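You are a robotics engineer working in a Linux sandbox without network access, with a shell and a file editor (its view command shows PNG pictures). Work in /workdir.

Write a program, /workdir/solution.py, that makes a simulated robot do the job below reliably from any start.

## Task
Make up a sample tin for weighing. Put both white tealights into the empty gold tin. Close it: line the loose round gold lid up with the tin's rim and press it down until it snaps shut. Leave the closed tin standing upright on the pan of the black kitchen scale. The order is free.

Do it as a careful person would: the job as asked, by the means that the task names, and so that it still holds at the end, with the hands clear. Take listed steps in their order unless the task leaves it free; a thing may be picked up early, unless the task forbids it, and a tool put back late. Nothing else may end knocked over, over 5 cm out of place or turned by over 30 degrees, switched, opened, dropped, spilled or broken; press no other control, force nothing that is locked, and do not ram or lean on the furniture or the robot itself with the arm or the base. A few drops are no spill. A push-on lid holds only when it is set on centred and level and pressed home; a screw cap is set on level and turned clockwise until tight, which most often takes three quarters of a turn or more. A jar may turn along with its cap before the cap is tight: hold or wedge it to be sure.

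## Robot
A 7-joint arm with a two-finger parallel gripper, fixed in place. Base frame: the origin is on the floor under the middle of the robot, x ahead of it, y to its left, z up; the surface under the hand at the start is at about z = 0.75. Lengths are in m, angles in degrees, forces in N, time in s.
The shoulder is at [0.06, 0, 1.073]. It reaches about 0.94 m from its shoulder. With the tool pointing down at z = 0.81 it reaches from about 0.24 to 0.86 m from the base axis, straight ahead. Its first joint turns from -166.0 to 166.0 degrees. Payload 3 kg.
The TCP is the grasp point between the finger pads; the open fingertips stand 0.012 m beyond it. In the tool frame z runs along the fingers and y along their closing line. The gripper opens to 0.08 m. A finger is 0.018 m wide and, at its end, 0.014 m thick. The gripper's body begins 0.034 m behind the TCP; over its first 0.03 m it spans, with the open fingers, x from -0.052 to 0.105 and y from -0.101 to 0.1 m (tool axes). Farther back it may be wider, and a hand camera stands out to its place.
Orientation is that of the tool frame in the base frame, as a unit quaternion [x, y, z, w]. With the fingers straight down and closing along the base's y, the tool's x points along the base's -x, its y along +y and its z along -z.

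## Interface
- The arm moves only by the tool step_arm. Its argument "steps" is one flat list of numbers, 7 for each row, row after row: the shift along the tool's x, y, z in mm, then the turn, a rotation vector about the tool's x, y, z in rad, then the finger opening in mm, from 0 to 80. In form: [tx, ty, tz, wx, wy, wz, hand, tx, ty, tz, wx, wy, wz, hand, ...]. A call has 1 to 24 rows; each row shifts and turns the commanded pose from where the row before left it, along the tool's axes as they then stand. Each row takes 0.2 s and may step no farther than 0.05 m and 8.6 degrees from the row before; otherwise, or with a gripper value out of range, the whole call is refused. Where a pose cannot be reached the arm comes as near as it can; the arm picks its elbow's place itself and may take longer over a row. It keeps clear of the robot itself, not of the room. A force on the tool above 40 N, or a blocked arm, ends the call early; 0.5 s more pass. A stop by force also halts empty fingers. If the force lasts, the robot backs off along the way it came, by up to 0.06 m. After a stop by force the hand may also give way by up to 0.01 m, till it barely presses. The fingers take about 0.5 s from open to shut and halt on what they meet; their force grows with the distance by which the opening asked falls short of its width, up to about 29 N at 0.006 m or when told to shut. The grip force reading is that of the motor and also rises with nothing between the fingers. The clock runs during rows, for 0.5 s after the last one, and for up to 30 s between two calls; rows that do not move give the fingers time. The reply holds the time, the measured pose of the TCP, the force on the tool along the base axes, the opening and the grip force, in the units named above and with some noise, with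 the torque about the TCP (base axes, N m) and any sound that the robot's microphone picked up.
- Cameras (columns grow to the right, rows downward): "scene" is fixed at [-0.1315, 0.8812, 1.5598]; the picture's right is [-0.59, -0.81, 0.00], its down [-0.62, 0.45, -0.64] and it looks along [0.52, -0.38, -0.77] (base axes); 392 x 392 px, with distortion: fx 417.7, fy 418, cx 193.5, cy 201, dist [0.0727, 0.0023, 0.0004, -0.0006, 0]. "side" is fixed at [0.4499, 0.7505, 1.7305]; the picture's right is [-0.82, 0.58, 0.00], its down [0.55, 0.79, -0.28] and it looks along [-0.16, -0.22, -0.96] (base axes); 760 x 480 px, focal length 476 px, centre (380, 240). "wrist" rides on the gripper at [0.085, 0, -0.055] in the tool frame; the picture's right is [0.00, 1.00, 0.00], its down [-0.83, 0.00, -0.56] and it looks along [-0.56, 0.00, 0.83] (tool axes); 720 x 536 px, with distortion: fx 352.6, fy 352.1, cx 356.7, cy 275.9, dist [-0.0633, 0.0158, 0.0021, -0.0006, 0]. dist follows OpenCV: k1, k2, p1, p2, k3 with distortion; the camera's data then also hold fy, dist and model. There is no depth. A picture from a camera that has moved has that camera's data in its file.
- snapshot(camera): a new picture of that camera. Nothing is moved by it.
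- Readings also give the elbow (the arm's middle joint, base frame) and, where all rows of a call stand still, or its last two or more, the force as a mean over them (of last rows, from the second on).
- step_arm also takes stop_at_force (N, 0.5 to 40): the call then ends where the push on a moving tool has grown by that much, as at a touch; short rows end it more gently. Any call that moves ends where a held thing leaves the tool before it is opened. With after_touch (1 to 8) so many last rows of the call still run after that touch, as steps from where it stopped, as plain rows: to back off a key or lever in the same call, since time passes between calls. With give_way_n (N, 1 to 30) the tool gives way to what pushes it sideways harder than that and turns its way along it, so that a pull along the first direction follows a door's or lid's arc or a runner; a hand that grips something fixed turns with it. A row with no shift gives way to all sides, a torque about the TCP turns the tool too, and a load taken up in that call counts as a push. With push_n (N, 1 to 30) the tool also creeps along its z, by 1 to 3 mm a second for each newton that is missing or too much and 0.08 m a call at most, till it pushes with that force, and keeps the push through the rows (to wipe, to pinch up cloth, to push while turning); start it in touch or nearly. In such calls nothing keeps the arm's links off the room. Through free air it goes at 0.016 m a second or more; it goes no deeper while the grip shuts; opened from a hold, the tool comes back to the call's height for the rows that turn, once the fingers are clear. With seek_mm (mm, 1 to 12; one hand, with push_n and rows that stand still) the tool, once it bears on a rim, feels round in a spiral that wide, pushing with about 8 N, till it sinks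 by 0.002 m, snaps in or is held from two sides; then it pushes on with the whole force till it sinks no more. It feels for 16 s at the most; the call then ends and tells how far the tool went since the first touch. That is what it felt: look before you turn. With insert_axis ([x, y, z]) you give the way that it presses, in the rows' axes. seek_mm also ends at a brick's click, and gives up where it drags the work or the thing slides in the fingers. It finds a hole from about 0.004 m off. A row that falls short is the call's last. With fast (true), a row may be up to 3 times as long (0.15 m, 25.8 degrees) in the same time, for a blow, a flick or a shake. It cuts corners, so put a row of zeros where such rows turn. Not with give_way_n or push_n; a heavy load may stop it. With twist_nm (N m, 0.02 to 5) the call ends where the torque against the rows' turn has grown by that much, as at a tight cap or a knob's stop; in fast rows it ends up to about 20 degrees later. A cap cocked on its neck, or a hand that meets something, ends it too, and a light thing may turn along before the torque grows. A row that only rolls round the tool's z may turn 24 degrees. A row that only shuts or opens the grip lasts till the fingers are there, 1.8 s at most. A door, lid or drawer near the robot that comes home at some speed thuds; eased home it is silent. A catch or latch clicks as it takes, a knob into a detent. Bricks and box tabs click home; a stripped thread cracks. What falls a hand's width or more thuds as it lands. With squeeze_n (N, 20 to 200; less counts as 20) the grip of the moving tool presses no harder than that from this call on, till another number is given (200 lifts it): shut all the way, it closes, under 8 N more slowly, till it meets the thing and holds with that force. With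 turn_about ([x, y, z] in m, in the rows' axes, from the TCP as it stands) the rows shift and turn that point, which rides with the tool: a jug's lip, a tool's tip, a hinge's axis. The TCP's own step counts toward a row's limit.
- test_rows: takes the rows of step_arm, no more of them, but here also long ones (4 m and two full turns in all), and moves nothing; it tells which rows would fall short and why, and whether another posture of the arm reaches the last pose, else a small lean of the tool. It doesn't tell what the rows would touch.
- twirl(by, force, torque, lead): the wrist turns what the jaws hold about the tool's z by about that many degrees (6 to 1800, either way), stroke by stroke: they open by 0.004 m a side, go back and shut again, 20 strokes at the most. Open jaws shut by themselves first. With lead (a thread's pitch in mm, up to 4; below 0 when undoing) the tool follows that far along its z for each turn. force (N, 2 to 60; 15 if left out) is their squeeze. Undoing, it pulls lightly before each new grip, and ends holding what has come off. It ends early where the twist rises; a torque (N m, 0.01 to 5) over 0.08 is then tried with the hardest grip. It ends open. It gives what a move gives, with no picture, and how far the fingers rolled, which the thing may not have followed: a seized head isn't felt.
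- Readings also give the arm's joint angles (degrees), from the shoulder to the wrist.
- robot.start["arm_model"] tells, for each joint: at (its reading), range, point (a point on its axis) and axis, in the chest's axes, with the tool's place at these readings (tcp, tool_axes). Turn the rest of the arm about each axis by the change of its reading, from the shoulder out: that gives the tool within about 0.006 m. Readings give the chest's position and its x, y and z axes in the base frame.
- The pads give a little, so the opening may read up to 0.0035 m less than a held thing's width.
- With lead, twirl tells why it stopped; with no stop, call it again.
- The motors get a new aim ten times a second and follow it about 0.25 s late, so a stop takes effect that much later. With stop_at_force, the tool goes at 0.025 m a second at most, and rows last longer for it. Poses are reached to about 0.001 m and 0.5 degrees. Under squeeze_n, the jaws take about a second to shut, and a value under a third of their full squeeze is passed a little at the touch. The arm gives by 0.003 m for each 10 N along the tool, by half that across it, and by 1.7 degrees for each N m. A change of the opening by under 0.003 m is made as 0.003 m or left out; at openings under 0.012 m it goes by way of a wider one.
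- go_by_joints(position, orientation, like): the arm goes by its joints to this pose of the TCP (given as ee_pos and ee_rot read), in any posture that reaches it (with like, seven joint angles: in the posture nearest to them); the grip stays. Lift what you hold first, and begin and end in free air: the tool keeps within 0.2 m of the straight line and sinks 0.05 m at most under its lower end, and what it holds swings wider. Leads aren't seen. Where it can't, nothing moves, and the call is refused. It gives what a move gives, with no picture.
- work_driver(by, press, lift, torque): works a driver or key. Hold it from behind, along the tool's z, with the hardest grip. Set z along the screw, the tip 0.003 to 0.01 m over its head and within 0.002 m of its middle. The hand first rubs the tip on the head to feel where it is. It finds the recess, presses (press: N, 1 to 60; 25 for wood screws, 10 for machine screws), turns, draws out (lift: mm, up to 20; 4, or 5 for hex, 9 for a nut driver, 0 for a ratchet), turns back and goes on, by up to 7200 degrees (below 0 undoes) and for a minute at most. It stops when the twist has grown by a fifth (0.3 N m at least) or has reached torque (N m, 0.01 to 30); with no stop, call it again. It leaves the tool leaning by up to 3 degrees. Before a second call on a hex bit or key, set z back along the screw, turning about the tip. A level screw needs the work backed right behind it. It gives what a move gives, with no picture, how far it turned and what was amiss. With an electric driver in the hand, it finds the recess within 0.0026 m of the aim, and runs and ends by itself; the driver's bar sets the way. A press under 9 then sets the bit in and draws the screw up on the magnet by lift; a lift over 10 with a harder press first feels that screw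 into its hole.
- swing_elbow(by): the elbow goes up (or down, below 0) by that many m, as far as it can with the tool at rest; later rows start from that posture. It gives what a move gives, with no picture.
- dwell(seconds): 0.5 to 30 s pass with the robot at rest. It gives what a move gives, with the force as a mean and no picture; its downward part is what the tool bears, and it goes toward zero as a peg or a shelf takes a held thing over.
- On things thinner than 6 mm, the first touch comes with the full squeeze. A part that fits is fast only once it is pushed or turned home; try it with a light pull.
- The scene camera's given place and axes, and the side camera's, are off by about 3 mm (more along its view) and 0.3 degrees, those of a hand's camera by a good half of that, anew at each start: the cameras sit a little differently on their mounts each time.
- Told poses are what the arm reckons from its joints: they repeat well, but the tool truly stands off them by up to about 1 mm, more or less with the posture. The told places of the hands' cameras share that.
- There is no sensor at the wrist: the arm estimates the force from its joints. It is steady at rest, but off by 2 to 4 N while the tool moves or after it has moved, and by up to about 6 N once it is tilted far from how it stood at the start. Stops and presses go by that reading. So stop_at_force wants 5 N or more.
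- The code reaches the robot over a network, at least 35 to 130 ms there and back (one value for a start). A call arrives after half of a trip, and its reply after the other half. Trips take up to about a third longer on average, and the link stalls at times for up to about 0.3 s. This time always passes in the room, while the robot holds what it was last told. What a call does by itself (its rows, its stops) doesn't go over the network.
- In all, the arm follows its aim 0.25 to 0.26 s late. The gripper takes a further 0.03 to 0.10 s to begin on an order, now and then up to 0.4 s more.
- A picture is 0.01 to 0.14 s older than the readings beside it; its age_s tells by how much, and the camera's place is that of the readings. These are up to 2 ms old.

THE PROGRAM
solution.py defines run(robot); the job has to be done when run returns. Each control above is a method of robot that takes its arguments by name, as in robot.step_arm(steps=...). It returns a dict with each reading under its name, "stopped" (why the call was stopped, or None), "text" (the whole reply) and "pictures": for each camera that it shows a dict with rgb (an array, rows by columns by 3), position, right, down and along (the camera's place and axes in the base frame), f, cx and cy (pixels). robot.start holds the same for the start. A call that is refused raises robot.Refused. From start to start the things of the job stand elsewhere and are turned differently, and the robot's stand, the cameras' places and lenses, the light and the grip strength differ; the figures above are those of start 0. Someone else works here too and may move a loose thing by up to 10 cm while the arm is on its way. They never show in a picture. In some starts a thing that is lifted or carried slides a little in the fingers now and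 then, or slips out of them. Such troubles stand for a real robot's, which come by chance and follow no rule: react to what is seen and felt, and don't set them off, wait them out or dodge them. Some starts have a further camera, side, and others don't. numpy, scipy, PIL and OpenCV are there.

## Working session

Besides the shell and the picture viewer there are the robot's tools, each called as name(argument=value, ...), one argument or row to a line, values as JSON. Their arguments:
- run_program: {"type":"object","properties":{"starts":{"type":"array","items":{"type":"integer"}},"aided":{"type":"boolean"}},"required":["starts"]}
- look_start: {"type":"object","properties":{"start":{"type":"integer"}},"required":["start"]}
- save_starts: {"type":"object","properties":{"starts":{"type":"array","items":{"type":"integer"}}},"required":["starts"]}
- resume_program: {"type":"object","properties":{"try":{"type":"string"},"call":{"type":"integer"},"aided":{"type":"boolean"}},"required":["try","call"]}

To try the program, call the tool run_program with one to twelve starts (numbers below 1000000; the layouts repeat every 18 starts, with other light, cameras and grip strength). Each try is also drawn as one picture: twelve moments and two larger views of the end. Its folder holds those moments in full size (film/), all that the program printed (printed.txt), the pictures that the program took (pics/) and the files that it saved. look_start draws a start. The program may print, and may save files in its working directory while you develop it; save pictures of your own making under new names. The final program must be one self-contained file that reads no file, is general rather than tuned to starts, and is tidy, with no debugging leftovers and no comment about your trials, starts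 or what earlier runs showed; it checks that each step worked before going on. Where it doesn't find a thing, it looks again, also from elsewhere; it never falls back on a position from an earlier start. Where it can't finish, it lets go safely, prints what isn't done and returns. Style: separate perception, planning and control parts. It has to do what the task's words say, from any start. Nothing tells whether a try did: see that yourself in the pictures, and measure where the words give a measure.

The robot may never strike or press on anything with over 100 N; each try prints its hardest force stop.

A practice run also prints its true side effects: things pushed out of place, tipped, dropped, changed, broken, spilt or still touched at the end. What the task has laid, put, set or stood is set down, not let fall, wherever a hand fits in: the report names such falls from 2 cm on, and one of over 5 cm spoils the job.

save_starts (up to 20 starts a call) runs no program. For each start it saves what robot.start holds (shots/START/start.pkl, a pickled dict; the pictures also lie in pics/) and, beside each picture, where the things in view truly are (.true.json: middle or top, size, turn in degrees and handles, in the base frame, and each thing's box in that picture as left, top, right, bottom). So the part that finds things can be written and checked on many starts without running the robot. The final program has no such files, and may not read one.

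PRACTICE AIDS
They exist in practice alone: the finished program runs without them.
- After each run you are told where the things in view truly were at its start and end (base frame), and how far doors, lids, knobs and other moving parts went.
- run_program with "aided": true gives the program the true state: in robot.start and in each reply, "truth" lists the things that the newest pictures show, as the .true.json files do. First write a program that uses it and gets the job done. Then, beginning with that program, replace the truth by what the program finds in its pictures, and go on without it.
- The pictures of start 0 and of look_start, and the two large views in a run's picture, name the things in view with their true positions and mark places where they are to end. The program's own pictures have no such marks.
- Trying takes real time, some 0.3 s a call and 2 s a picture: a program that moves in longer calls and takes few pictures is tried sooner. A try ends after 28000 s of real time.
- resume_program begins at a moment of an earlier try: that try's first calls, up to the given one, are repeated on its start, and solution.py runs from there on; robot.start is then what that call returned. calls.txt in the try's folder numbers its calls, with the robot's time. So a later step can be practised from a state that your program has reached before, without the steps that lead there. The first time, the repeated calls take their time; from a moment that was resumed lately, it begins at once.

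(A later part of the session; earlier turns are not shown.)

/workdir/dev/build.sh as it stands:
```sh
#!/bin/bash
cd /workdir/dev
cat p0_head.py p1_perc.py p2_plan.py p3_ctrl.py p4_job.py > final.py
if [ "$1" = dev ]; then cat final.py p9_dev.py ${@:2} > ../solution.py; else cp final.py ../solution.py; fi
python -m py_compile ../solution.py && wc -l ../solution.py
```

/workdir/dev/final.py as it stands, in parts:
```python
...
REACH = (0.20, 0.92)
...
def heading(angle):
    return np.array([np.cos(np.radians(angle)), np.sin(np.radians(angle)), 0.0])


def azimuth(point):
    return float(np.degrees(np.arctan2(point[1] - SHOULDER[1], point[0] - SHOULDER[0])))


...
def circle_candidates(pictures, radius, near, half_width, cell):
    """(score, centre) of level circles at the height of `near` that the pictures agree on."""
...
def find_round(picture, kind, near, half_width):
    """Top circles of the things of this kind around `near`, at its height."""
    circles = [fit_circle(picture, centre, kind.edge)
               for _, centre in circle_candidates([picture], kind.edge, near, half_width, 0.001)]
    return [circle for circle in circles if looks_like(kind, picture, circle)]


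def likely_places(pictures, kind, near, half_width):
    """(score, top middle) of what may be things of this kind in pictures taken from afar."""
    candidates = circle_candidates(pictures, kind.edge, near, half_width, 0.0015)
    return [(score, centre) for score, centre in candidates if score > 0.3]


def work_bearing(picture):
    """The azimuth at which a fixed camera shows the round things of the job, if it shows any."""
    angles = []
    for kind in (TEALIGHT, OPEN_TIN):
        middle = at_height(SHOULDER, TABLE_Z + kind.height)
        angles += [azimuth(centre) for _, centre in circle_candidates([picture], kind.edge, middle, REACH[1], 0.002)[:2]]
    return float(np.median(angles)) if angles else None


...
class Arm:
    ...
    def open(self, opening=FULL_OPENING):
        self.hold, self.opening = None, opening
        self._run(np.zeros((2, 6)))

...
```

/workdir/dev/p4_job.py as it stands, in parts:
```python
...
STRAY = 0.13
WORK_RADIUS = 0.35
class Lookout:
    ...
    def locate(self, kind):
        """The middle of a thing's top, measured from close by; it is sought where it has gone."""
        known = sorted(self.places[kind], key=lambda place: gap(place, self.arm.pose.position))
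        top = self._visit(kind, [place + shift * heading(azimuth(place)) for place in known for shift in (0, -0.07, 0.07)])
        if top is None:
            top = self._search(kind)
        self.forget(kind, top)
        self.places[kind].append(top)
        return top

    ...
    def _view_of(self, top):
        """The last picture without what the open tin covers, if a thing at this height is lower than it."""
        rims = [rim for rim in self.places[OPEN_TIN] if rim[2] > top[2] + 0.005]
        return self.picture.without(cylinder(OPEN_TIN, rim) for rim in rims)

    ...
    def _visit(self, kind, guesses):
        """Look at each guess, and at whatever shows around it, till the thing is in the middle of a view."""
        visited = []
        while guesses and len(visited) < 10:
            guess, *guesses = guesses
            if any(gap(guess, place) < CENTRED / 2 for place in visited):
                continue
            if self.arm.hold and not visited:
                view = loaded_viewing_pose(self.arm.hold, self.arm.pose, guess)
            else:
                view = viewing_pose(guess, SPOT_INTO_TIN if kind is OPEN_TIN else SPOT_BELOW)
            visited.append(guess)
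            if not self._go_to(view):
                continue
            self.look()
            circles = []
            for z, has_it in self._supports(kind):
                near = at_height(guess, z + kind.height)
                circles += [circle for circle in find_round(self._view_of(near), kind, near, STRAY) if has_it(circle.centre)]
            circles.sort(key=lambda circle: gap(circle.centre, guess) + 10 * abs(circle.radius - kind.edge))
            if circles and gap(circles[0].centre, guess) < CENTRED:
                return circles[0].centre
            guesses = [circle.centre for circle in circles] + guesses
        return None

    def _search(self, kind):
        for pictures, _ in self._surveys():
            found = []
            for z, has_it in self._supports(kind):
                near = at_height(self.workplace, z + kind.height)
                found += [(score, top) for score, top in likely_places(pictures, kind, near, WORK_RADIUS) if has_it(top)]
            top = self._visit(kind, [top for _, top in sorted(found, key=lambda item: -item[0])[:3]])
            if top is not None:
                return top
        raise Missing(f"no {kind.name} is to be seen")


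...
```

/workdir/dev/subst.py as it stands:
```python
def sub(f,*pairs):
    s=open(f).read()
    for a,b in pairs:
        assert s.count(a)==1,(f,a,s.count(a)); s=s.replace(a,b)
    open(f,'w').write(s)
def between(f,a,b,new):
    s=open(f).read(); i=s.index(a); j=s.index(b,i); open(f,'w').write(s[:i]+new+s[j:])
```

```bash
cd /workdir/dev; cat > /tmp/ed.py <<'EOF'
import sys; sys.path.insert(0,'/workdir/dev')
from subst import *
sub('p1_perc.py', ('''        angles += [azimuth(centre) for _, centre in circle_candidates([picture], kind.edge, middle, REACH[1], 0.002)[:2]]
''', '''        candidates = circle_candidates([picture], kind.edge, middle, REACH[1], 0.002)
        angles += [azimuth(centre) for _, centre in candidates[:2]]
'''))
sub('p4_job.py', ('''        top = self._visit(kind, [place + shift * heading(azimuth(place)) for place in known for shift in (0, -0.07, 0.07)])
''', '''        guesses = [place + shift * heading(azimuth(place)) for place in known for shift in (0, -0.07, 0.07)]
        top = self._visit(kind, guesses)
'''), ('''                circles += [circle for circle in find_round(self._view_of(near), kind, near, STRAY) if has_it(circle.centre)]
''', '''                found = find_round(self._view_of(near), kind, near, STRAY)
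                circles += [circle for circle in found if has_it(circle.centre)]
'''), ('''                found += [(score, top) for score, top in likely_places(pictures, kind, near, WORK_RADIUS) if has_it(top)]
''', '''                places = likely_places(pictures, kind, near, WORK_RADIUS)
                found += [(score, top) for score, top in places if has_it(top)]
'''))
EOF
python /tmp/ed.py && ./build.sh && awk 'length>120' final.py | wc -l
cat > /tmp/unused.py <<'EOF'
import ast,re,collections
src=open('/workdir/solution.py').read(); t=ast.parse(src)
names=set()
for n in ast.walk(t):
    if isinstance(n,(ast.FunctionDef,ast.ClassDef)): names.add(n.name)
for n in t.body:
    if isinstance(n,ast.Assign):
        for x in n.targets: names.add(x.id)
    if isinstance(n,(ast.Import,ast.ImportFrom)):
        for a in n.names: names.add(a.asname or a.name)
for n in sorted(names):
    c=len(re.findall(r'\b'+n+r'\b',src))
    if c<2: print('unused',n)
# unused locals/args
for f in ast.walk(t):
    if isinstance(f,ast.FunctionDef):
        st={x.id for x in ast.walk(f) if isinstance(x,ast.Name) and isinstance(x.ctx,ast.Store)}|{a.arg for a in f.args.args}
        ld={x.id for x in ast.walk(f) if isinstance(x,ast.Name) and isinstance(x.ctx,ast.Load)}
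        if st-ld-{'_','self'}: print(f.name, st-ld-{'_','self'})
for a in set(re.findall(r'self\.(\w+)',src)):
    if len(re.findall(r'\.'+a+r'\b',src))<2 and 'def '+a not in src: print('attr',a)
EOF
python /tmp/unused.py; grep -n -i "truth\|open(\"\|open('\|pickle\|start [0-9]\|trial" /workdir/solution.py
```

```text
1189 ../solution.py
0
unused run
```

run_program(
  starts=[100,101,102,103,104,105,106,107,108,109,110,111],
)

```text
start 100: the program ran to its end; ended at 130 s after 108 calls; force stops 0; side effects: none; picture: runs/023_start100/film.png
truly, at the start (base frame, m): tealight middle [0.37, 0.52, 0.758], turned 0.0 degrees; candle tin middle [0.23, 0.55, 0.773], turned 0.0 degrees; tealight middle [0.13, 0.67, 0.758], turned 0.0 degrees; kitchen scale pan top [0.35, 0.788, 0.768], turned 0.0 degrees
truly, at the end (base frame, m): tealight middle [0.352, 0.794, 0.797], turned 12.0 degrees; candle tin middle [0.351, 0.789, 0.791], turned -11.0 degrees; tealight middle [0.349, 0.79, 0.78], turned 93.0 degrees; kitchen scale pan top [0.35, 0.788, 0.768], turned 0.0 degrees; tin lid middle [0.351, 0.789, 0.812], turned 74.0 degrees; kitchen scale tare button middle [0.405, 0.684, 0.769], slid to -0.0 (shut 0.0, open 0.002); kitchen scale middle [0.35, 0.77, 0.759], turned 0.0 degrees; stirring stick middle [0.203, 0.91, 0.829], turned 0.0 degrees; stirrer pot middle [0.18, 0.91, 0.79], turned 0.0 degrees; wax pellet tub middle [0.28, 1.03, 0.803], turned 0.0 degrees; fragrance bottle cap middle [0.074, 0.949, 0.805], turned 14.0 degrees; fragrance bottle middle [0.074, 0.949, 0.779], turned 14.0 degrees; dial middle [0.45, 1.05, 0.798], turned to 0.0 degrees (shut 0.0, open 355.0); melter power switch middle [0.674, 0.857, 0.81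], turned to 90.0 degrees (shut 0.0, open 90.0); kitchen timer middle [0.45, 1.05, 0.767], turned 0.0 degrees; fragrance bottle cap middle [0.012, 0.931, 0.805], turned 2.0 degrees
truly, parts that move: kitchen scale tare button slides from 0 (shut) to 2 (open) mm: -0 at the start, -0 to -0 on the way, -0 at the end; dial turns from 0 (shut) to 355 (open) degrees: 0 at the start, 0 to 0 on the way, 0 at the end; melter power switch turns from 0 (shut) to 90 (open) degrees: 90 at the start, 90 to 90 on the way, 90 at the end
Trying again: the views of the tin disagree.
Done: the closed tin stands on the scale with both tealights in it.

start 101: the program ran to its end; ended at 106 s after 95 calls; force stops 0; side effects: none; picture: runs/023_start101/film.png
truly, at the start (base frame, m): tealight middle [0.523, 0.212, 0.758], turned -45.0 degrees; candle tin middle [0.445, 0.332, 0.773], turned -45.0 degrees; tealight middle [0.46, 0.488, 0.758], turned -45.0 degrees; kitchen scale pan top [0.699, 0.416, 0.768], turned -45.0 degrees; tin lid middle [0.354, 0.424, 0.755], turned -45.0 degrees; wooden wick holder middle [0.378, 0.668, 0.751], turned 50.0 degrees; wooden wick holder middle [0.357, 0.689, 0.751], turned 43.0 degrees
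truly, at the end (base frame, m): tealight middle [0.701, 0.415, 0.797], turned -94.0 degrees; candle tin middle [0.702, 0.417, 0.791], turned -51.0 degrees; tealight middle [0.703, 0.416, 0.78], turned -91.0 degrees; kitchen scale pan top [0.699, 0.416, 0.768], turned -45.0 degrees; tin lid middle [0.702, 0.417, 0.812], turned 23.0 degrees; kitchen scale tare button middle [0.664, 0.303, 0.769], slid to -0.0 (shut 0.0, open 0.002); kitchen scale middle [0.686, 0.403, 0.759], turned -45.0 degrees; stirring stick middle [0.681, 0.606, 0.829], turned -45.0 degrees; stirrer pot middle [0.665, 0.622, 0.79], turned -45.0 degrees; wax pellet tub middle [0.82, 0.636, 0.803], turned -45.0 degrees; fragrance bottle cap middle [0.617, 0.725, 0.805], turned -31.0 degrees; dial middle [0.955, 0.53, 0.798], turned to 0.0 degrees (shut 0.0, open 355.0); melter power switch middle [0.977, 0.236, 0.81], turned to 90.0 degrees (shut 0.0, open 90.0); fragrance bottle middle [0.617, 0.725, 0.779], turned -31.0 degrees; kitchen timer middle [0.955, 0.53, 0.767], turned -45.0 degrees; wax tap middle [1.006, 0.175, 0.964], turned to 0.0 degrees (shut 0.0, open 90.0)
truly, parts that move: kitchen scale tare button slides from 0 (shut) to 2 (open) mm: -0 at the start, -0 to -0 on the way, -0 at the end; dial turns from 0 (shut) to 355 (open) degrees: 0 at the start, 0 to 0 on the way, 0 at the end; melter power switch turns from 0 (shut) to 90 (open) degrees: 90 at the start, 90 to 90 on the way, 90 at the end; wax tap turns from 0 (shut) to 90 (open) degrees: 0 at the start, 0 to 0 on the way, 0 at the end
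Done: the closed tin stands on the scale with both tealights in it.

start 102: the program ran to its end; ended at 114 s after 91 calls; force stops 0; side effects: none; picture: runs/023_start102/film.png
truly, at the start (base frame, m): tealight middle [0.27, 0.42, 0.758], turned 0.0 degrees; candle tin middle [0.13, 0.45, 0.773], turned 0.0 degrees; tealight middle [0.03, 0.57, 0.758], turned 0.0 degrees; kitchen scale pan top [0.25, 0.688, 0.768], turned 0.0 degrees; tin lid middle [0.0, 0.45, 0.755], turned 0.0 degrees; short candle wick middle [-0.245, 0.63, 0.756], turned 96.0 degrees; short candle wick middle [-0.27, 0.63, 0.756], turned 93.0 degrees; short candle wick middle [-0.296, 0.63, 0.756], turned 90.0 degrees; wooden wick holder middle [-0.185, 0.64, 0.751], turned 88.0 degrees; wooden wick holder middle [-0.155, 0.64, 0.751], turned 95.0 degrees
truly, at the end (base frame, m): tealight middle [0.24, 0.686, 0.797], turned -49.0 degrees; candle tin middle [0.249, 0.688, 0.791], turned -7.0 degrees; tealight middle [0.248, 0.688, 0.78], turned -47.0 degrees; kitchen scale pan top [0.25, 0.688, 0.768], turned 0.0 degrees; tin lid middle [0.249, 0.688, 0.812], turned 83.0 degrees; kitchen scale tare button middle [0.305, 0.584, 0.769], slid to -0.0 (shut 0.0, open 0.002); kitchen scale middle [0.25, 0.67, 0.759], turned 0.0 degrees; stirring stick middle [0.103, 0.81, 0.829], turned 0.0 degrees; stirrer pot middle [0.08, 0.81, 0.79], turned 0.0 degrees; wax pellet tub middle [0.18, 0.93, 0.803], turned 0.0 degrees; fragrance bottle cap middle [-0.026, 0.849, 0.805], turned 14.0 degrees; dial middle [0.35, 0.95, 0.798], turned to 0.0 degrees (shut 0.0, open 355.0); fragrance bottle middle [-0.026, 0.849, 0.779], turned 14.0 degrees; melter power switch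 middle [0.574, 0.757, 0.81], turned to 90.0 degrees (shut 0.0, open 90.0); kitchen timer middle [0.35, 0.95, 0.767], turned 0.0 degrees; fragrance bottle cap middle [-0.088, 0.831, 0.805], turned 2.0 degrees
truly, parts that move: kitchen scale tare button slides from 0 (shut) to 2 (open) mm: -0 at the start, -0 to -0 on the way, -0 at the end; dial turns from 0 (shut) to 355 (open) degrees: 0 at the start, 0 to 0 on the way, 0 at the end; melter power switch turns from 0 (shut) to 90 (open) degrees: 90 at the start, 90 to 90 on the way, 90 at the end
Done: the closed tin stands on the scale with both tealights in it.

start 103: the program ran to its end; ended at 110 s after 90 calls; force stops 0; side effects: none; picture: runs/023_start103/film.png
truly, at the start (base frame, m): tealight middle [0.37, -0.32, 0.758], turned -90.0 degrees; candle tin middle [0.4, -0.18, 0.773], turned -90.0 degrees; tealight middle [0.52, -0.08, 0.758], turned -90.0 degrees; kitchen scale pan top [0.638, -0.3, 0.768], turned -90.0 degrees; kitchen scale tare button middle [0.534, -0.355, 0.769], slid to -0.0 (shut 0.0, open 0.002); kitchen scale middle [0.62, -0.3, 0.759], turned -90.0 degrees
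truly, at the end (base frame, m): tealight middle [0.638, -0.303, 0.78], turned -162.0 degrees; candle tin middle [0.638, -0.302, 0.791], turned -88.0 degrees; tealight middle [0.638, -0.303, 0.797], turned -71.0 degrees; kitchen scale pan top [0.638, -0.3, 0.768], turned -90.0 degrees; tin lid middle [0.638, -0.302, 0.812], turned 7.0 degrees; kitchen scale middle [0.62, -0.3, 0.759], turned -90.0 degrees; kitchen scale tare button middle [0.534, -0.355, 0.769], slid to -0.0 (shut 0.0, open 0.002); stirring stick middle [0.76, -0.153, 0.829], turned -90.0 degrees; stirrer pot middle [0.76, -0.13, 0.79], turned -90.0 degrees; wax pellet tub middle [0.88, -0.23, 0.803], turned -90.0 degrees; fragrance bottle cap middle [0.799, -0.024, 0.805], turned -76.0 degrees; fragrance bottle middle [0.799, -0.024, 0.779], turned -76.0 degrees; dial middle [0.9, -0.4, 0.798], turned to 0.0 degrees (shut 0.0, open 355.0); kitchen timer middle [0.9, -0.4, 0.767], turned -90.0 degrees; melter power switch middle [0.707, -0.624, 0.81], turned to 90.0 degrees (shut 0.0, open 90.0); fragrance bottle cap middle [0.781, 0.038, 0.805], turned -88.0 degrees
truly, parts that move: kitchen scale tare button slides from 0 (shut) to 2 (open) mm: -0 at the start, -0 to -0 on the way, -0 at the end; melter power switch turns from 0 (shut) to 90 (open) degrees: 90 at the start, 90 to 90 on the way, 90 at the end; wax tap turns from 0 (shut) to 90 (open) degrees: 0 at the start, 0 to 0 on the way, 0 at the end; dial turns from 0 (shut) to 355 (open) degrees: 0 at the start, 0 to 0 on the way, 0 at the end
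Done: the closed tin stands on the scale with both tealights in it.

start 104: the program ran to its end; ended at 116 s after 96 calls; force stops 0; side effects: none; picture: runs/023_start104/film.png
truly, at the start (base frame, m): tealight middle [0.27, 0.42, 0.758], turned 0.0 degrees; candle tin middle [0.13, 0.45, 0.773], turned 0.0 degrees; tealight middle [0.03, 0.57, 0.758], turned 0.0 degrees; kitchen scale pan top [0.25, 0.688, 0.768], turned 0.0 degrees; kitchen scale tare button middle [0.305, 0.584, 0.769], slid to -0.0 (shut 0.0, open 0.002)
truly, at the end (base frame, m): tealight middle [0.257, 0.689, 0.797], turned -51.0 degrees; candle tin middle [0.252, 0.692, 0.791], turned -6.0 degrees; tealight middle [0.253, 0.693, 0.78], turned -48.0 degrees; kitchen scale pan top [0.25, 0.688, 0.768], turned 0.0 degrees; tin lid middle [0.252, 0.692, 0.812], turned 83.0 degrees; kitchen scale tare button middle [0.305, 0.584, 0.769], slid to -0.0 (shut 0.0, open 0.002); kitchen scale middle [0.25, 0.67, 0.759], turned 0.0 degrees; stirring stick middle [0.103, 0.81, 0.829], turned 0.0 degrees; stirrer pot middle [0.08, 0.81, 0.79], turned 0.0 degrees; wax pellet tub middle [0.18, 0.93, 0.803], turned 0.0 degrees; fragrance bottle cap middle [-0.026, 0.849, 0.805], turned 14.0 degrees; dial middle [0.35, 0.95, 0.798], turned to 0.0 degrees (shut 0.0, open 355.0); melter power switch middle [0.574, 0.757, 0.81], turned to 90.0 degrees (shut 0.0, open 90.0); fragrance bottle middle [-0.026, 0.849, 0.779], turned 14.0 degrees; kitchen timer middle [0.35, 0.95, 0.767], turned 0.0 degrees; fragrance bottle cap middle [-0.088, 0.831, 0.805], turned 2.0 degrees
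truly, parts that move: kitchen scale tare button slides from 0 (shut) to 2 (open) mm: -0 at the start, -0 to -0 on the way, -0 at the end; dial turns from 0 (shut) to 355 (open) degrees: 0 at the start, 0 to 0 on the way, 0 at the end; melter power switch turns from 0 (shut) to 90 (open) degrees: 90 at the start, 90 to 90 on the way, 90 at the end
Done: the closed tin stands on the scale with both tealights in it.

start 105: the program ran to its end; ended at 108 s after 89 calls; force stops 0; side effects: none; picture: runs/023_start105/film.png
truly, at the start (base frame, m): tealight middle [0.37, -0.22, 0.758], turned -90.0 degrees; candle tin middle [0.4, -0.08, 0.773], turned -90.0 degrees; tealight middle [0.52, 0.02, 0.758], turned -90.0 degrees; kitchen scale pan top [0.638, -0.2, 0.768], turned -90.0 degrees; kitchen scale tare button middle [0.534, -0.255, 0.769], slid to -0.0 (shut 0.0, open 0.002); kitchen scale middle [0.62, -0.2, 0.759], turned -90.0 degrees; stirring stick middle [0.76, -0.053, 0.829], turned -90.0 degrees; tin lid middle [0.4, 0.05, 0.755], turned -90.0 degrees; stirrer pot middle [0.76, -0.03, 0.79], turned -90.0 degrees
truly, at the end (base frame, m): tealight middle [0.641, -0.202, 0.797], turned -148.0 degrees; candle tin middle [0.64, -0.203, 0.791], turned -95.0 degrees; tealight middle [0.641, -0.203, 0.78], turned -140.0 degrees; kitchen scale pan top [0.638, -0.2, 0.768], turned -90.0 degrees; tin lid middle [0.64, -0.203, 0.812], turned -12.0 degrees; kitchen scale middle [0.62, -0.2, 0.759], turned -90.0 degrees; kitchen scale tare button middle [0.534, -0.255, 0.769], slid to -0.0 (shut 0.0, open 0.002); stirring stick middle [0.76, -0.053, 0.829], turned -90.0 degrees; stirrer pot middle [0.76, -0.03, 0.79],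 turned -90.0 degrees; wax pellet tub middle [0.88, -0.13, 0.803], turned -90.0 degrees; fragrance bottle cap middle [0.799, 0.076, 0.805], turned -76.0 degrees; dial middle [0.9, -0.3, 0.798], turned to 0.0 degrees (shut 0.0, open 355.0); fragrance bottle middle [0.799, 0.076, 0.779], turned -76.0 degrees; melter power switch middle [0.707, -0.524, 0.81], turned to 90.0 degrees (shut 0.0, open 90.0); kitchen timer middle [0.9, -0.3, 0.767], turned -90.0 degrees; fragrance bottle cap middle [0.781, 0.138, 0.805], turned -88.0 degrees
truly, parts that move: kitchen scale tare button slides from 0 (shut) to 2 (open) mm: -0 at the start, -0 to -0 on the way, -0 at the end; dial turns from 0 (shut) to 355 (open) degrees: 0 at the start, 0 to 0 on the way, 0 at the end; melter power switch turns from 0 (shut) to 90 (open) degrees: 90 at the start, 90 to 90 on the way, 90 at the end
Done: the closed tin stands on the scale with both tealights in it.

start 106: the program ran to its end; ended at 106 s after 91 calls; force stops 0; side effects: none; picture: runs/023_start106/film.png
truly, at the start (base frame, m): tealight middle [0.27, 0.42, 0.758], turned 0.0 degrees; candle tin middle [0.13, 0.45, 0.773], turned 0.0 degrees; tealight middle [0.03, 0.57, 0.758], turned 0.0 degrees; kitchen scale pan top [0.25, 0.688, 0.768], turned 0.0 degrees; tin lid middle [0.0, 0.45, 0.755], turned 0.0 degrees; kitchen scale tare button middle [0.305, 0.584, 0.769], slid to -0.0 (shut 0.0, open 0.002); stirring stick middle [0.103, 0.81, 0.829], turned 0.0 degrees; kitchen scale middle [0.25, 0.67, 0.759], turned 0.0 degrees; stirrer pot middle [0.08, 0.81, 0.79], turned 0.0 degrees; wooden wick holder middle [-0.155, 0.64, 0.751], turned 95.0 degrees; fragrance bottle cap middle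 [-0.026, 0.849, 0.805], turned 14.0 degrees; wooden wick holder middle [-0.185, 0.64, 0.751], turned 88.0 degrees
truly, at the end (base frame, m): tealight middle [0.249, 0.684, 0.797], turned -48.0 degrees; candle tin middle [0.249, 0.69, 0.791], turned -6.0 degrees; tealight middle [0.249, 0.689, 0.78], turned -48.0 degrees; kitchen scale pan top [0.25, 0.688, 0.768], turned 0.0 degrees; tin lid middle [0.249, 0.69, 0.812], turned 83.0 degrees; kitchen scale tare button middle [0.305, 0.584, 0.769], slid to -0.0 (shut 0.0, open 0.002); kitchen scale middle [0.25, 0.67, 0.759], turned 0.0 degrees; stirring stick middle [0.103, 0.81, 0.829], turned 0.0 degrees; stirrer pot middle [0.08, 0.81, 0.79], turned 0.0 degrees; wax pellet tub middle [0.18, 0.93, 0.803], turned 0.0 degrees; fragrance bottle cap middle [-0.026, 0.849, 0.805], turned 14.0 degrees; dial middle [0.35, 0.95, 0.798], turned to 0.0 degrees (shut 0.0, open 355.0); fragrance bottle middle [-0.026, 0.849, 0.779], turned 14.0 degrees; melter power switch middle [0.574, 0.757, 0.81], turned to 90.0 degrees (shut 0.0, open 90.0); kitchen timer middle [0.35, 0.95, 0.767], turned 0.0 degrees; fragrance bottle cap middle [-0.088, 0.831, 0.805], turned 2.0 degrees
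truly, parts that move: kitchen scale tare button slides from 0 (shut) to 2 (open) mm: -0 at the start, -0 to -0 on the way, -0 at the end; dial turns from 0 (shut) to 355 (open) degrees: 0 at the start, 0 to 0 on the way, 0 at the end; melter power switch turns from 0 (shut) to 90 (open) degrees: 90 at the start, 90 to 90 on the way, 90 at the end
Done: the closed tin stands on the scale with both tealights in it.

start 107: the program ran to its end; ended at 117 s after 103 calls; force stops 0; side effects: none; picture: runs/023_start107/film.png
truly, at the start (base frame, m): tealight middle [0.42, 0.52, 0.758], turned 0.0 degrees; candle tin middle [0.28, 0.55, 0.773], turned 0.0 degrees; tealight middle [0.18, 0.67, 0.758], turned 0.0 degrees; kitchen scale pan top [0.4, 0.788, 0.768], turned 0.0 degrees
truly, at the end (base frame, m): tealight middle [0.403, 0.794, 0.797], turned -57.0 degrees; candle tin middle [0.4, 0.793, 0.791], turned 0.0 degrees; tealight middle [0.398, 0.794, 0.78], turned -17.0 degrees; kitchen scale pan top [0.4, 0.788, 0.768], turned 0.0 degrees; tin lid middle [0.4, 0.793, 0.812], turned 92.0 degrees; kitchen scale tare button middle [0.455, 0.684, 0.769], slid to -0.0 (shut 0.0, open 0.002); kitchen scale middle [0.4, 0.77, 0.759], turned 0.0 degrees; stirring stick middle [0.253, 0.91, 0.829], turned 0.0 degrees; stirrer pot middle [0.23, 0.91, 0.79], turned 0.0 degrees; wax pellet tub middle [0.33, 1.03, 0.803], turned 0.0 degrees; fragrance bottle cap middle [0.124, 0.949, 0.805], turned 14.0 degrees; fragrance bottle middle [0.124, 0.949, 0.779], turned 14.0 degrees; dial middle [0.5, 1.05, 0.798], turned to 0.0 degrees (shut 0.0, open 355.0); fragrance bottle cap middle [0.062, 0.931, 0.805], turned 2.0 degrees; melter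 power switch middle [0.724, 0.857, 0.81], turned to 90.0 degrees (shut 0.0, open 90.0); kitchen timer middle [0.5, 1.05, 0.767], turned 0.0 degrees
truly, parts that move: kitchen scale tare button slides from 0 (shut) to 2 (open) mm: -0 at the start, -0 to -0 on the way, -0 at the end; dial turns from 0 (shut) to 355 (open) degrees: 0 at the start, 0 to 0 on the way, 0 at the end; melter power switch turns from 0 (shut) to 90 (open) degrees: 90 at the start, 90 to 90 on the way, 90 at the end
Trying again: the tealight is no longer where it was.
Done: the closed tin stands on the scale with both tealights in it.

start 108: the program ran to its end; ended at 112 s after 92 calls; force stops 0; side effects: none; picture: runs/023_start108/film.png
truly, at the start (base frame, m): tealight middle [0.42, 0.52, 0.758], turned 0.0 degrees; candle tin middle [0.28, 0.55, 0.773], turned 0.0 degrees; tealight middle [0.18, 0.67, 0.758], turned 0.0 degrees; kitchen scale pan top [0.4, 0.788, 0.768], turned 0.0 degrees; tin lid middle [0.15, 0.55, 0.755], turned 0.0 degrees
truly, at the end (base frame, m): tealight middle [0.403, 0.793, 0.78], turned -69.0 degrees; candle tin middle [0.405, 0.795, 0.791], turned -9.0 degrees; tealight middle [0.41, 0.791, 0.797], turned 11.0 degrees; kitchen scale pan top [0.4, 0.788, 0.768], turned 0.0 degrees; tin lid middle [0.405, 0.795, 0.812], turned 93.0 degrees; kitchen scale tare button middle [0.455, 0.684, 0.769], slid to -0.0 (shut 0.0, open 0.002); kitchen scale middle [0.4, 0.77, 0.759], turned 0.0 degrees; stirring stick middle [0.253, 0.91, 0.829], turned 0.0 degrees; stirrer pot middle [0.23, 0.91, 0.79], turned 0.0 degrees; wax pellet tub middle [0.33, 1.03, 0.803], turned 0.0 degrees; fragrance bottle cap middle [0.124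, 0.949, 0.805], turned 14.0 degrees; fragrance bottle middle [0.124, 0.949, 0.779], turned 14.0 degrees; dial middle [0.5, 1.05, 0.798], turned to 0.0 degrees (shut 0.0, open 355.0); melter power switch middle [0.724, 0.857, 0.81], turned to 90.0 degrees (shut 0.0, open 90.0); fragrance bottle cap middle [0.062, 0.931, 0.805], turned 2.0 degrees; kitchen timer middle [0.5, 1.05, 0.767], turned 0.0 degrees
truly, parts that move: kitchen scale tare button slides from 0 (shut) to 2 (open) mm: -0 at the start, -0 to -0 on the way, -0 at the end; dial turns from 0 (shut) to 355 (open) degrees: 0 at the start, 0 to 0 on the way, 0 at the end; melter power switch turns from 0 (shut) to 90 (open) degrees: 90 at the start, 90 to 90 on the way, 90 at the end
Done: the closed tin stands on the scale with both tealights in it.

start 109: the program ran to its end; ended at 108 s after 93 calls; force stops 0; side effects: none; picture: runs/023_start109/film.png
truly, at the start (base frame, m): tealight middle [0.42, 0.42, 0.758], turned 0.0 degrees; candle tin middle [0.28, 0.45, 0.773], turned 0.0 degrees; tealight middle [0.18, 0.57, 0.758], turned 0.0 degrees; kitchen scale pan top [0.4, 0.688, 0.768], turned 0.0 degrees
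truly, at the end (base frame, m): tealight middle [0.406, 0.7, 0.78], turned -61.0 degrees; candle tin middle [0.403, 0.691, 0.791], turned 0.0 degrees; tealight middle [0.404, 0.684, 0.797], turned 16.0 degrees; kitchen scale pan top [0.4, 0.688, 0.768], turned 0.0 degrees; tin lid middle [0.403, 0.691, 0.812], turned 90.0 degrees; kitchen scale middle [0.4, 0.67, 0.759], turned 0.0 degrees; kitchen scale tare button middle [0.455, 0.584, 0.769], slid to -0.0 (shut 0.0, open 0.002); stirring stick middle [0.253, 0.81, 0.829], turned 0.0 degrees; stirrer pot middle [0.23, 0.81, 0.79], turned 0.0 degrees; wax pellet tub middle [0.33, 0.93, 0.803], turned 0.0 degrees; fragrance bottle cap middle [0.124, 0.849, 0.805], turned 14.0 degrees; fragrance bottle middle [0.124, 0.849, 0.779], turned 14.0 degrees; dial middle [0.5, 0.95, 0.798], turned to 0.0 degrees (shut 0.0, open 355.0); kitchen timer middle [0.5, 0.95, 0.767], turned 0.0 degrees; melter power switch middle [0.724, 0.757, 0.81], turned to 90.0 degrees (shut 0.0, open 90.0); fragrance bottle cap middle [0.062, 0.831, 0.805], turned 2.0 degrees
truly, parts that move: kitchen scale tare button slides from 0 (shut) to 2 (open) mm: -0 at the start, -0 to -0 on the way, -0 at the end; dial turns from 0 (shut) to 355 (open) degrees: 0 at the start, 0 to 0 on the way, 0 at the end; melter power switch turns from 0 (shut) to 90 (open) degrees: 90 at the start, 90 to 90 on the way, 90 at the end; wax tap turns from 0 (shut) to 90 (open) degrees: 0 at the start, 0 to 0 on the way, 0 at the end
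Done: the closed tin stands on the scale with both tealights in it.

start 110: the program ran to its end; ended at 106 s after 91 calls; force stops 0; side effects: none; picture: runs/023_start110/film.png
truly, at the start (base frame, m): tealight middle [0.32, 0.42, 0.758], turned 0.0 degrees; candle tin middle [0.18, 0.45, 0.773], turned 0.0 degrees; tealight middle [0.08, 0.57, 0.758], turned 0.0 degrees; kitchen scale pan top [0.3, 0.688, 0.768], turned 0.0 degrees; kitchen scale tare button middle [0.355, 0.584, 0.769], slid to -0.0 (shut 0.0, open 0.002)
truly, at the end (base frame, m): tealight middle [0.302, 0.691, 0.797], turned -63.0 degrees; candle tin middle [0.302, 0.689, 0.791], turned -5.0 degrees; tealight middle [0.302, 0.69, 0.78], turned 12.0 degrees; kitchen scale pan top [0.3, 0.688, 0.768], turned 0.0 degrees; tin lid middle [0.302, 0.689, 0.812], turned 84.0 degrees; kitchen scale middle [0.3, 0.67, 0.759], turned 0.0 degrees; kitchen scale tare button middle [0.355, 0.584, 0.769], slid to -0.0 (shut 0.0, open 0.002); stirring stick middle [0.153, 0.81, 0.829], turned 0.0 degrees; stirrer pot middle [0.13, 0.81, 0.79], turned 0.0 degrees; wax pellet tub middle [0.23, 0.93, 0.803], turned 0.0 degrees; fragrance bottle cap middle [0.024, 0.849, 0.805], turned 14.0 degrees; dial middle [0.4, 0.95, 0.798], turned to 0.0 degrees (shut 0.0, open 355.0); fragrance bottle middle [0.024, 0.849, 0.779], turned 14.0 degrees; melter power switch middle [0.624, 0.757, 0.81], turned to 90.0 degrees (shut 0.0, open 90.0); kitchen timer middle [0.4, 0.95, 0.767], turned 0.0 degrees; fragrance bottle cap middle [-0.038, 0.831, 0.805], turned 2.0 degrees
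truly, parts that move: kitchen scale tare button slides from 0 (shut) to 2 (open) mm: -0 at the start, -0 to -0 on the way, -0 at the end; dial turns from 0 (shut) to 355 (open) degrees: 0 at the start, 0 to 0 on the way, 0 at the end; melter power switch turns from 0 (shut) to 90 (open) degrees: 90 at the start, 90 to 90 on the way, 90 at the end
Done: the closed tin stands on the scale with both tealights in it.

start 111: the program ran to its end; ended at 111 s after 95 calls; force stops 0; side effects: none; picture: runs/023_start111/film.png
truly, at the start (base frame, m): tealight middle [0.27, 0.47, 0.758], turned 0.0 degrees; candle tin middle [0.13, 0.5, 0.773], turned 0.0 degrees; tealight middle [0.03, 0.62, 0.758], turned 0.0 degrees; kitchen scale pan top [0.25, 0.738, 0.768], turned 0.0 degrees; short candle wick middle [-0.245, 0.68, 0.756], turned 96.0 degrees; short candle wick middle [-0.27, 0.68, 0.756], turned 93.0 degrees; short candle wick middle [-0.296, 0.68, 0.756], turned 90.0 degrees; wooden wick holder middle [-0.185, 0.69, 0.751], turned 88.0 degrees; wooden wick holder middle [-0.155, 0.69, 0.751], turned 95.0 degrees; tin lid middle [0.0, 0.5, 0.755], turned 0.0 degrees; wooden gift tag middle [-0.295, 0.81, 0.751], turned 3.0 degrees; tealight glass middle [-0.56, 0.553, 0.764], turned 0.0 degrees; fragrance bottle cap middle [-0.15, 0.875, 0.805], turned -10.0 degrees
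truly, at the end (base frame, m): tealight middle [0.254, 0.748, 0.797], turned -51.0 degrees; candle tin middle [0.251, 0.744, 0.791], turned -8.0 degrees; tealight middle [0.249, 0.747, 0.78], turned -49.0 degrees; kitchen scale pan top [0.25, 0.738, 0.768], turned 0.0 degrees; tin lid middle [0.251, 0.744, 0.812], turned 84.0 degrees; kitchen scale tare button middle [0.305, 0.634, 0.769], slid to -0.0 (shut 0.0, open 0.002); kitchen scale middle [0.25, 0.72, 0.759], turned 0.0 degrees; stirring stick middle [0.103, 0.86, 0.829], turned 0.0 degrees; stirrer pot middle [0.08, 0.86, 0.79], turned 0.0 degrees; wax pellet tub middle [0.18, 0.98, 0.803], turned 0.0 degrees; fragrance bottle cap middle [-0.026, 0.899, 0.805], turned 14.0 degrees; dial middle [0.35, 1.0, 0.798], turned to 0.0 degrees (shut 0.0, open 355.0); melter power switch middle [0.574, 0.807, 0.81], turned to 90.0 degrees (shut 0.0, open 90.0); fragrance bottle middle [-0.026, 0.899, 0.779], turned 14.0 degrees; kitchen timer middle [0.35, 1.0, 0.767], turned 0.0 degrees; wax tap middle [0.638, 0.785, 0.964], turned to 0.0 degrees (shut 0.0, open 90.0)
truly, parts that move: kitchen scale tare button slides from 0 (shut) to 2 (open) mm: -0 at the start, -0 to -0 on the way, -0 at the end; dial turns from 0 (shut) to 355 (open) degrees: 0 at the start, 0 to 0 on the way, 0 at the end; melter power switch turns from 0 (shut) to 90 (open) degrees: 90 at the start, 90 to 90 on the way, 90 at the end; wax tap turns from 0 (shut) to 90 (open) degrees: 0 at the start, 0 to 0 on the way, 0 at the end
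Done: the closed tin stands on the scale with both tealights in it.
```

View /workdir/runs/023_start100/film.png

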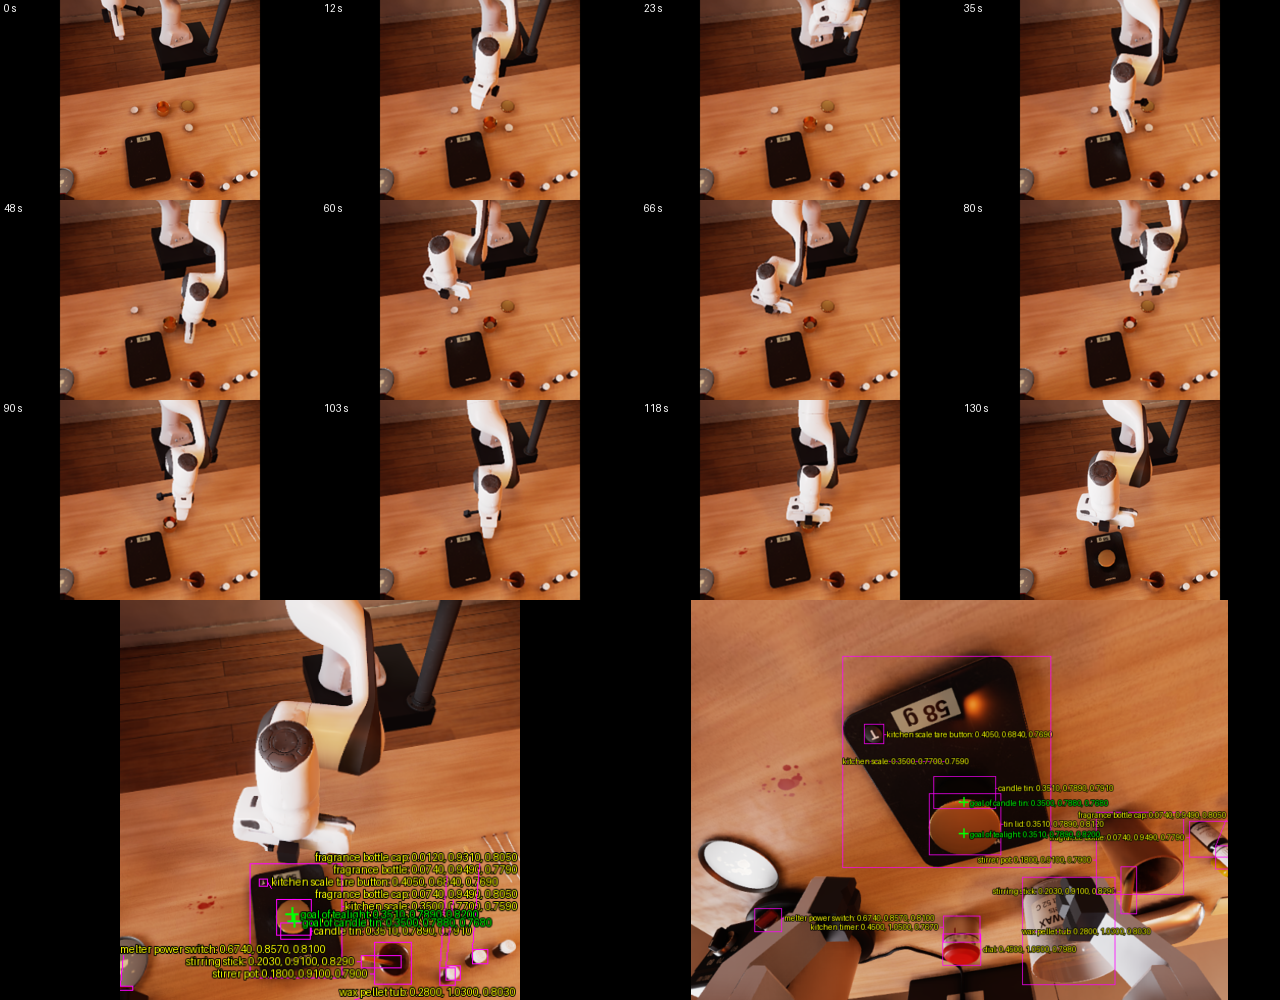

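```bash
cd /workdir; ls runs/023_start100 runs/023_start100/pics | head -90 | tr '\n' ' '; echo; head -30 runs/023_start100/calls.txt | cut -c1-150
```

```text
runs/023_start100: calls.txt film film.png pics printed.txt solution.py  runs/023_start100/pics: 000_scene.json 000_scene.png 000_side.json 000_side.png 000_wrist.json 000_wrist.png 002_wrist.json 002_wrist.png 004_wrist.json 004_wrist.png 007_wrist.json 007_wrist.png 010_wrist.json 010_wrist.png 012_wrist.json 012_wrist.png 014_wrist.json 014_wrist.png 019_wrist.json 019_wrist.png 022_wrist.json 022_wrist.png 024_wrist.json 024_wrist.png 027_wrist.json 027_wrist.png 029_wrist.json 029_wrist.png 032_wrist.json 032_wrist.png 034_wrist.json 034_wrist.png 036_wrist.json 036_wrist.png 040_wrist.json 040_wrist.png 046_wrist.json 046_wrist.png 050_wrist.json 050_wrist.png 054_wrist.json 054_wrist.png 057_wrist.json 057_wrist.png 060_wrist.json 060_wrist.png 067_wrist.json 067_wrist.png 071_wrist.json 071_wrist.png 075_wrist.json 075_wrist.png 078_wrist.json 078_wrist.png 081_wrist.json 081_wrist.png 088_wrist.json 088_wrist.png 101_wrist.json 101_wrist.png 107_wrist.json 107_wrist.png 110_wrist.json 110_wrist.png 118_wrist.json 118_wrist.png 120_wrist.json 120_wrist.png 126_wrist.json 126_wrist.png 128_wrist.json 128_wrist.png 
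1 3.2 s go_by_joints
2 3.2 s snapshot
3 5.0 s go_by_joints
4 5.0 s snapshot
5 8.9 s step_arm
6 9.0 s snapshot
7 11.6 s step_arm
8 11.6 s snapshot
9 14.0 s step_arm
10 14.1 s snapshot
11 16.5 s step_arm
12 16.6 s snapshot
13 17.6 s step_arm
14 18.7 s step_arm
15 20.9 s go_by_joints
16 21.0 s snapshot
17 22.8 s go_by_joints
18 22.8 s snapshot
19 26.9 s step_arm
20 27.0 s snapshot
21 29.5 s step_arm
22 29.5 s snapshot
23 32.0 s step_arm
24 32.1 s snapshot
25 34.5 s step_arm
26 34.6 s snapshot
27 37.0 s step_arm
28 37.1 s snapshot
29 38.4 s step_arm
30 38.5 s snapshot
```

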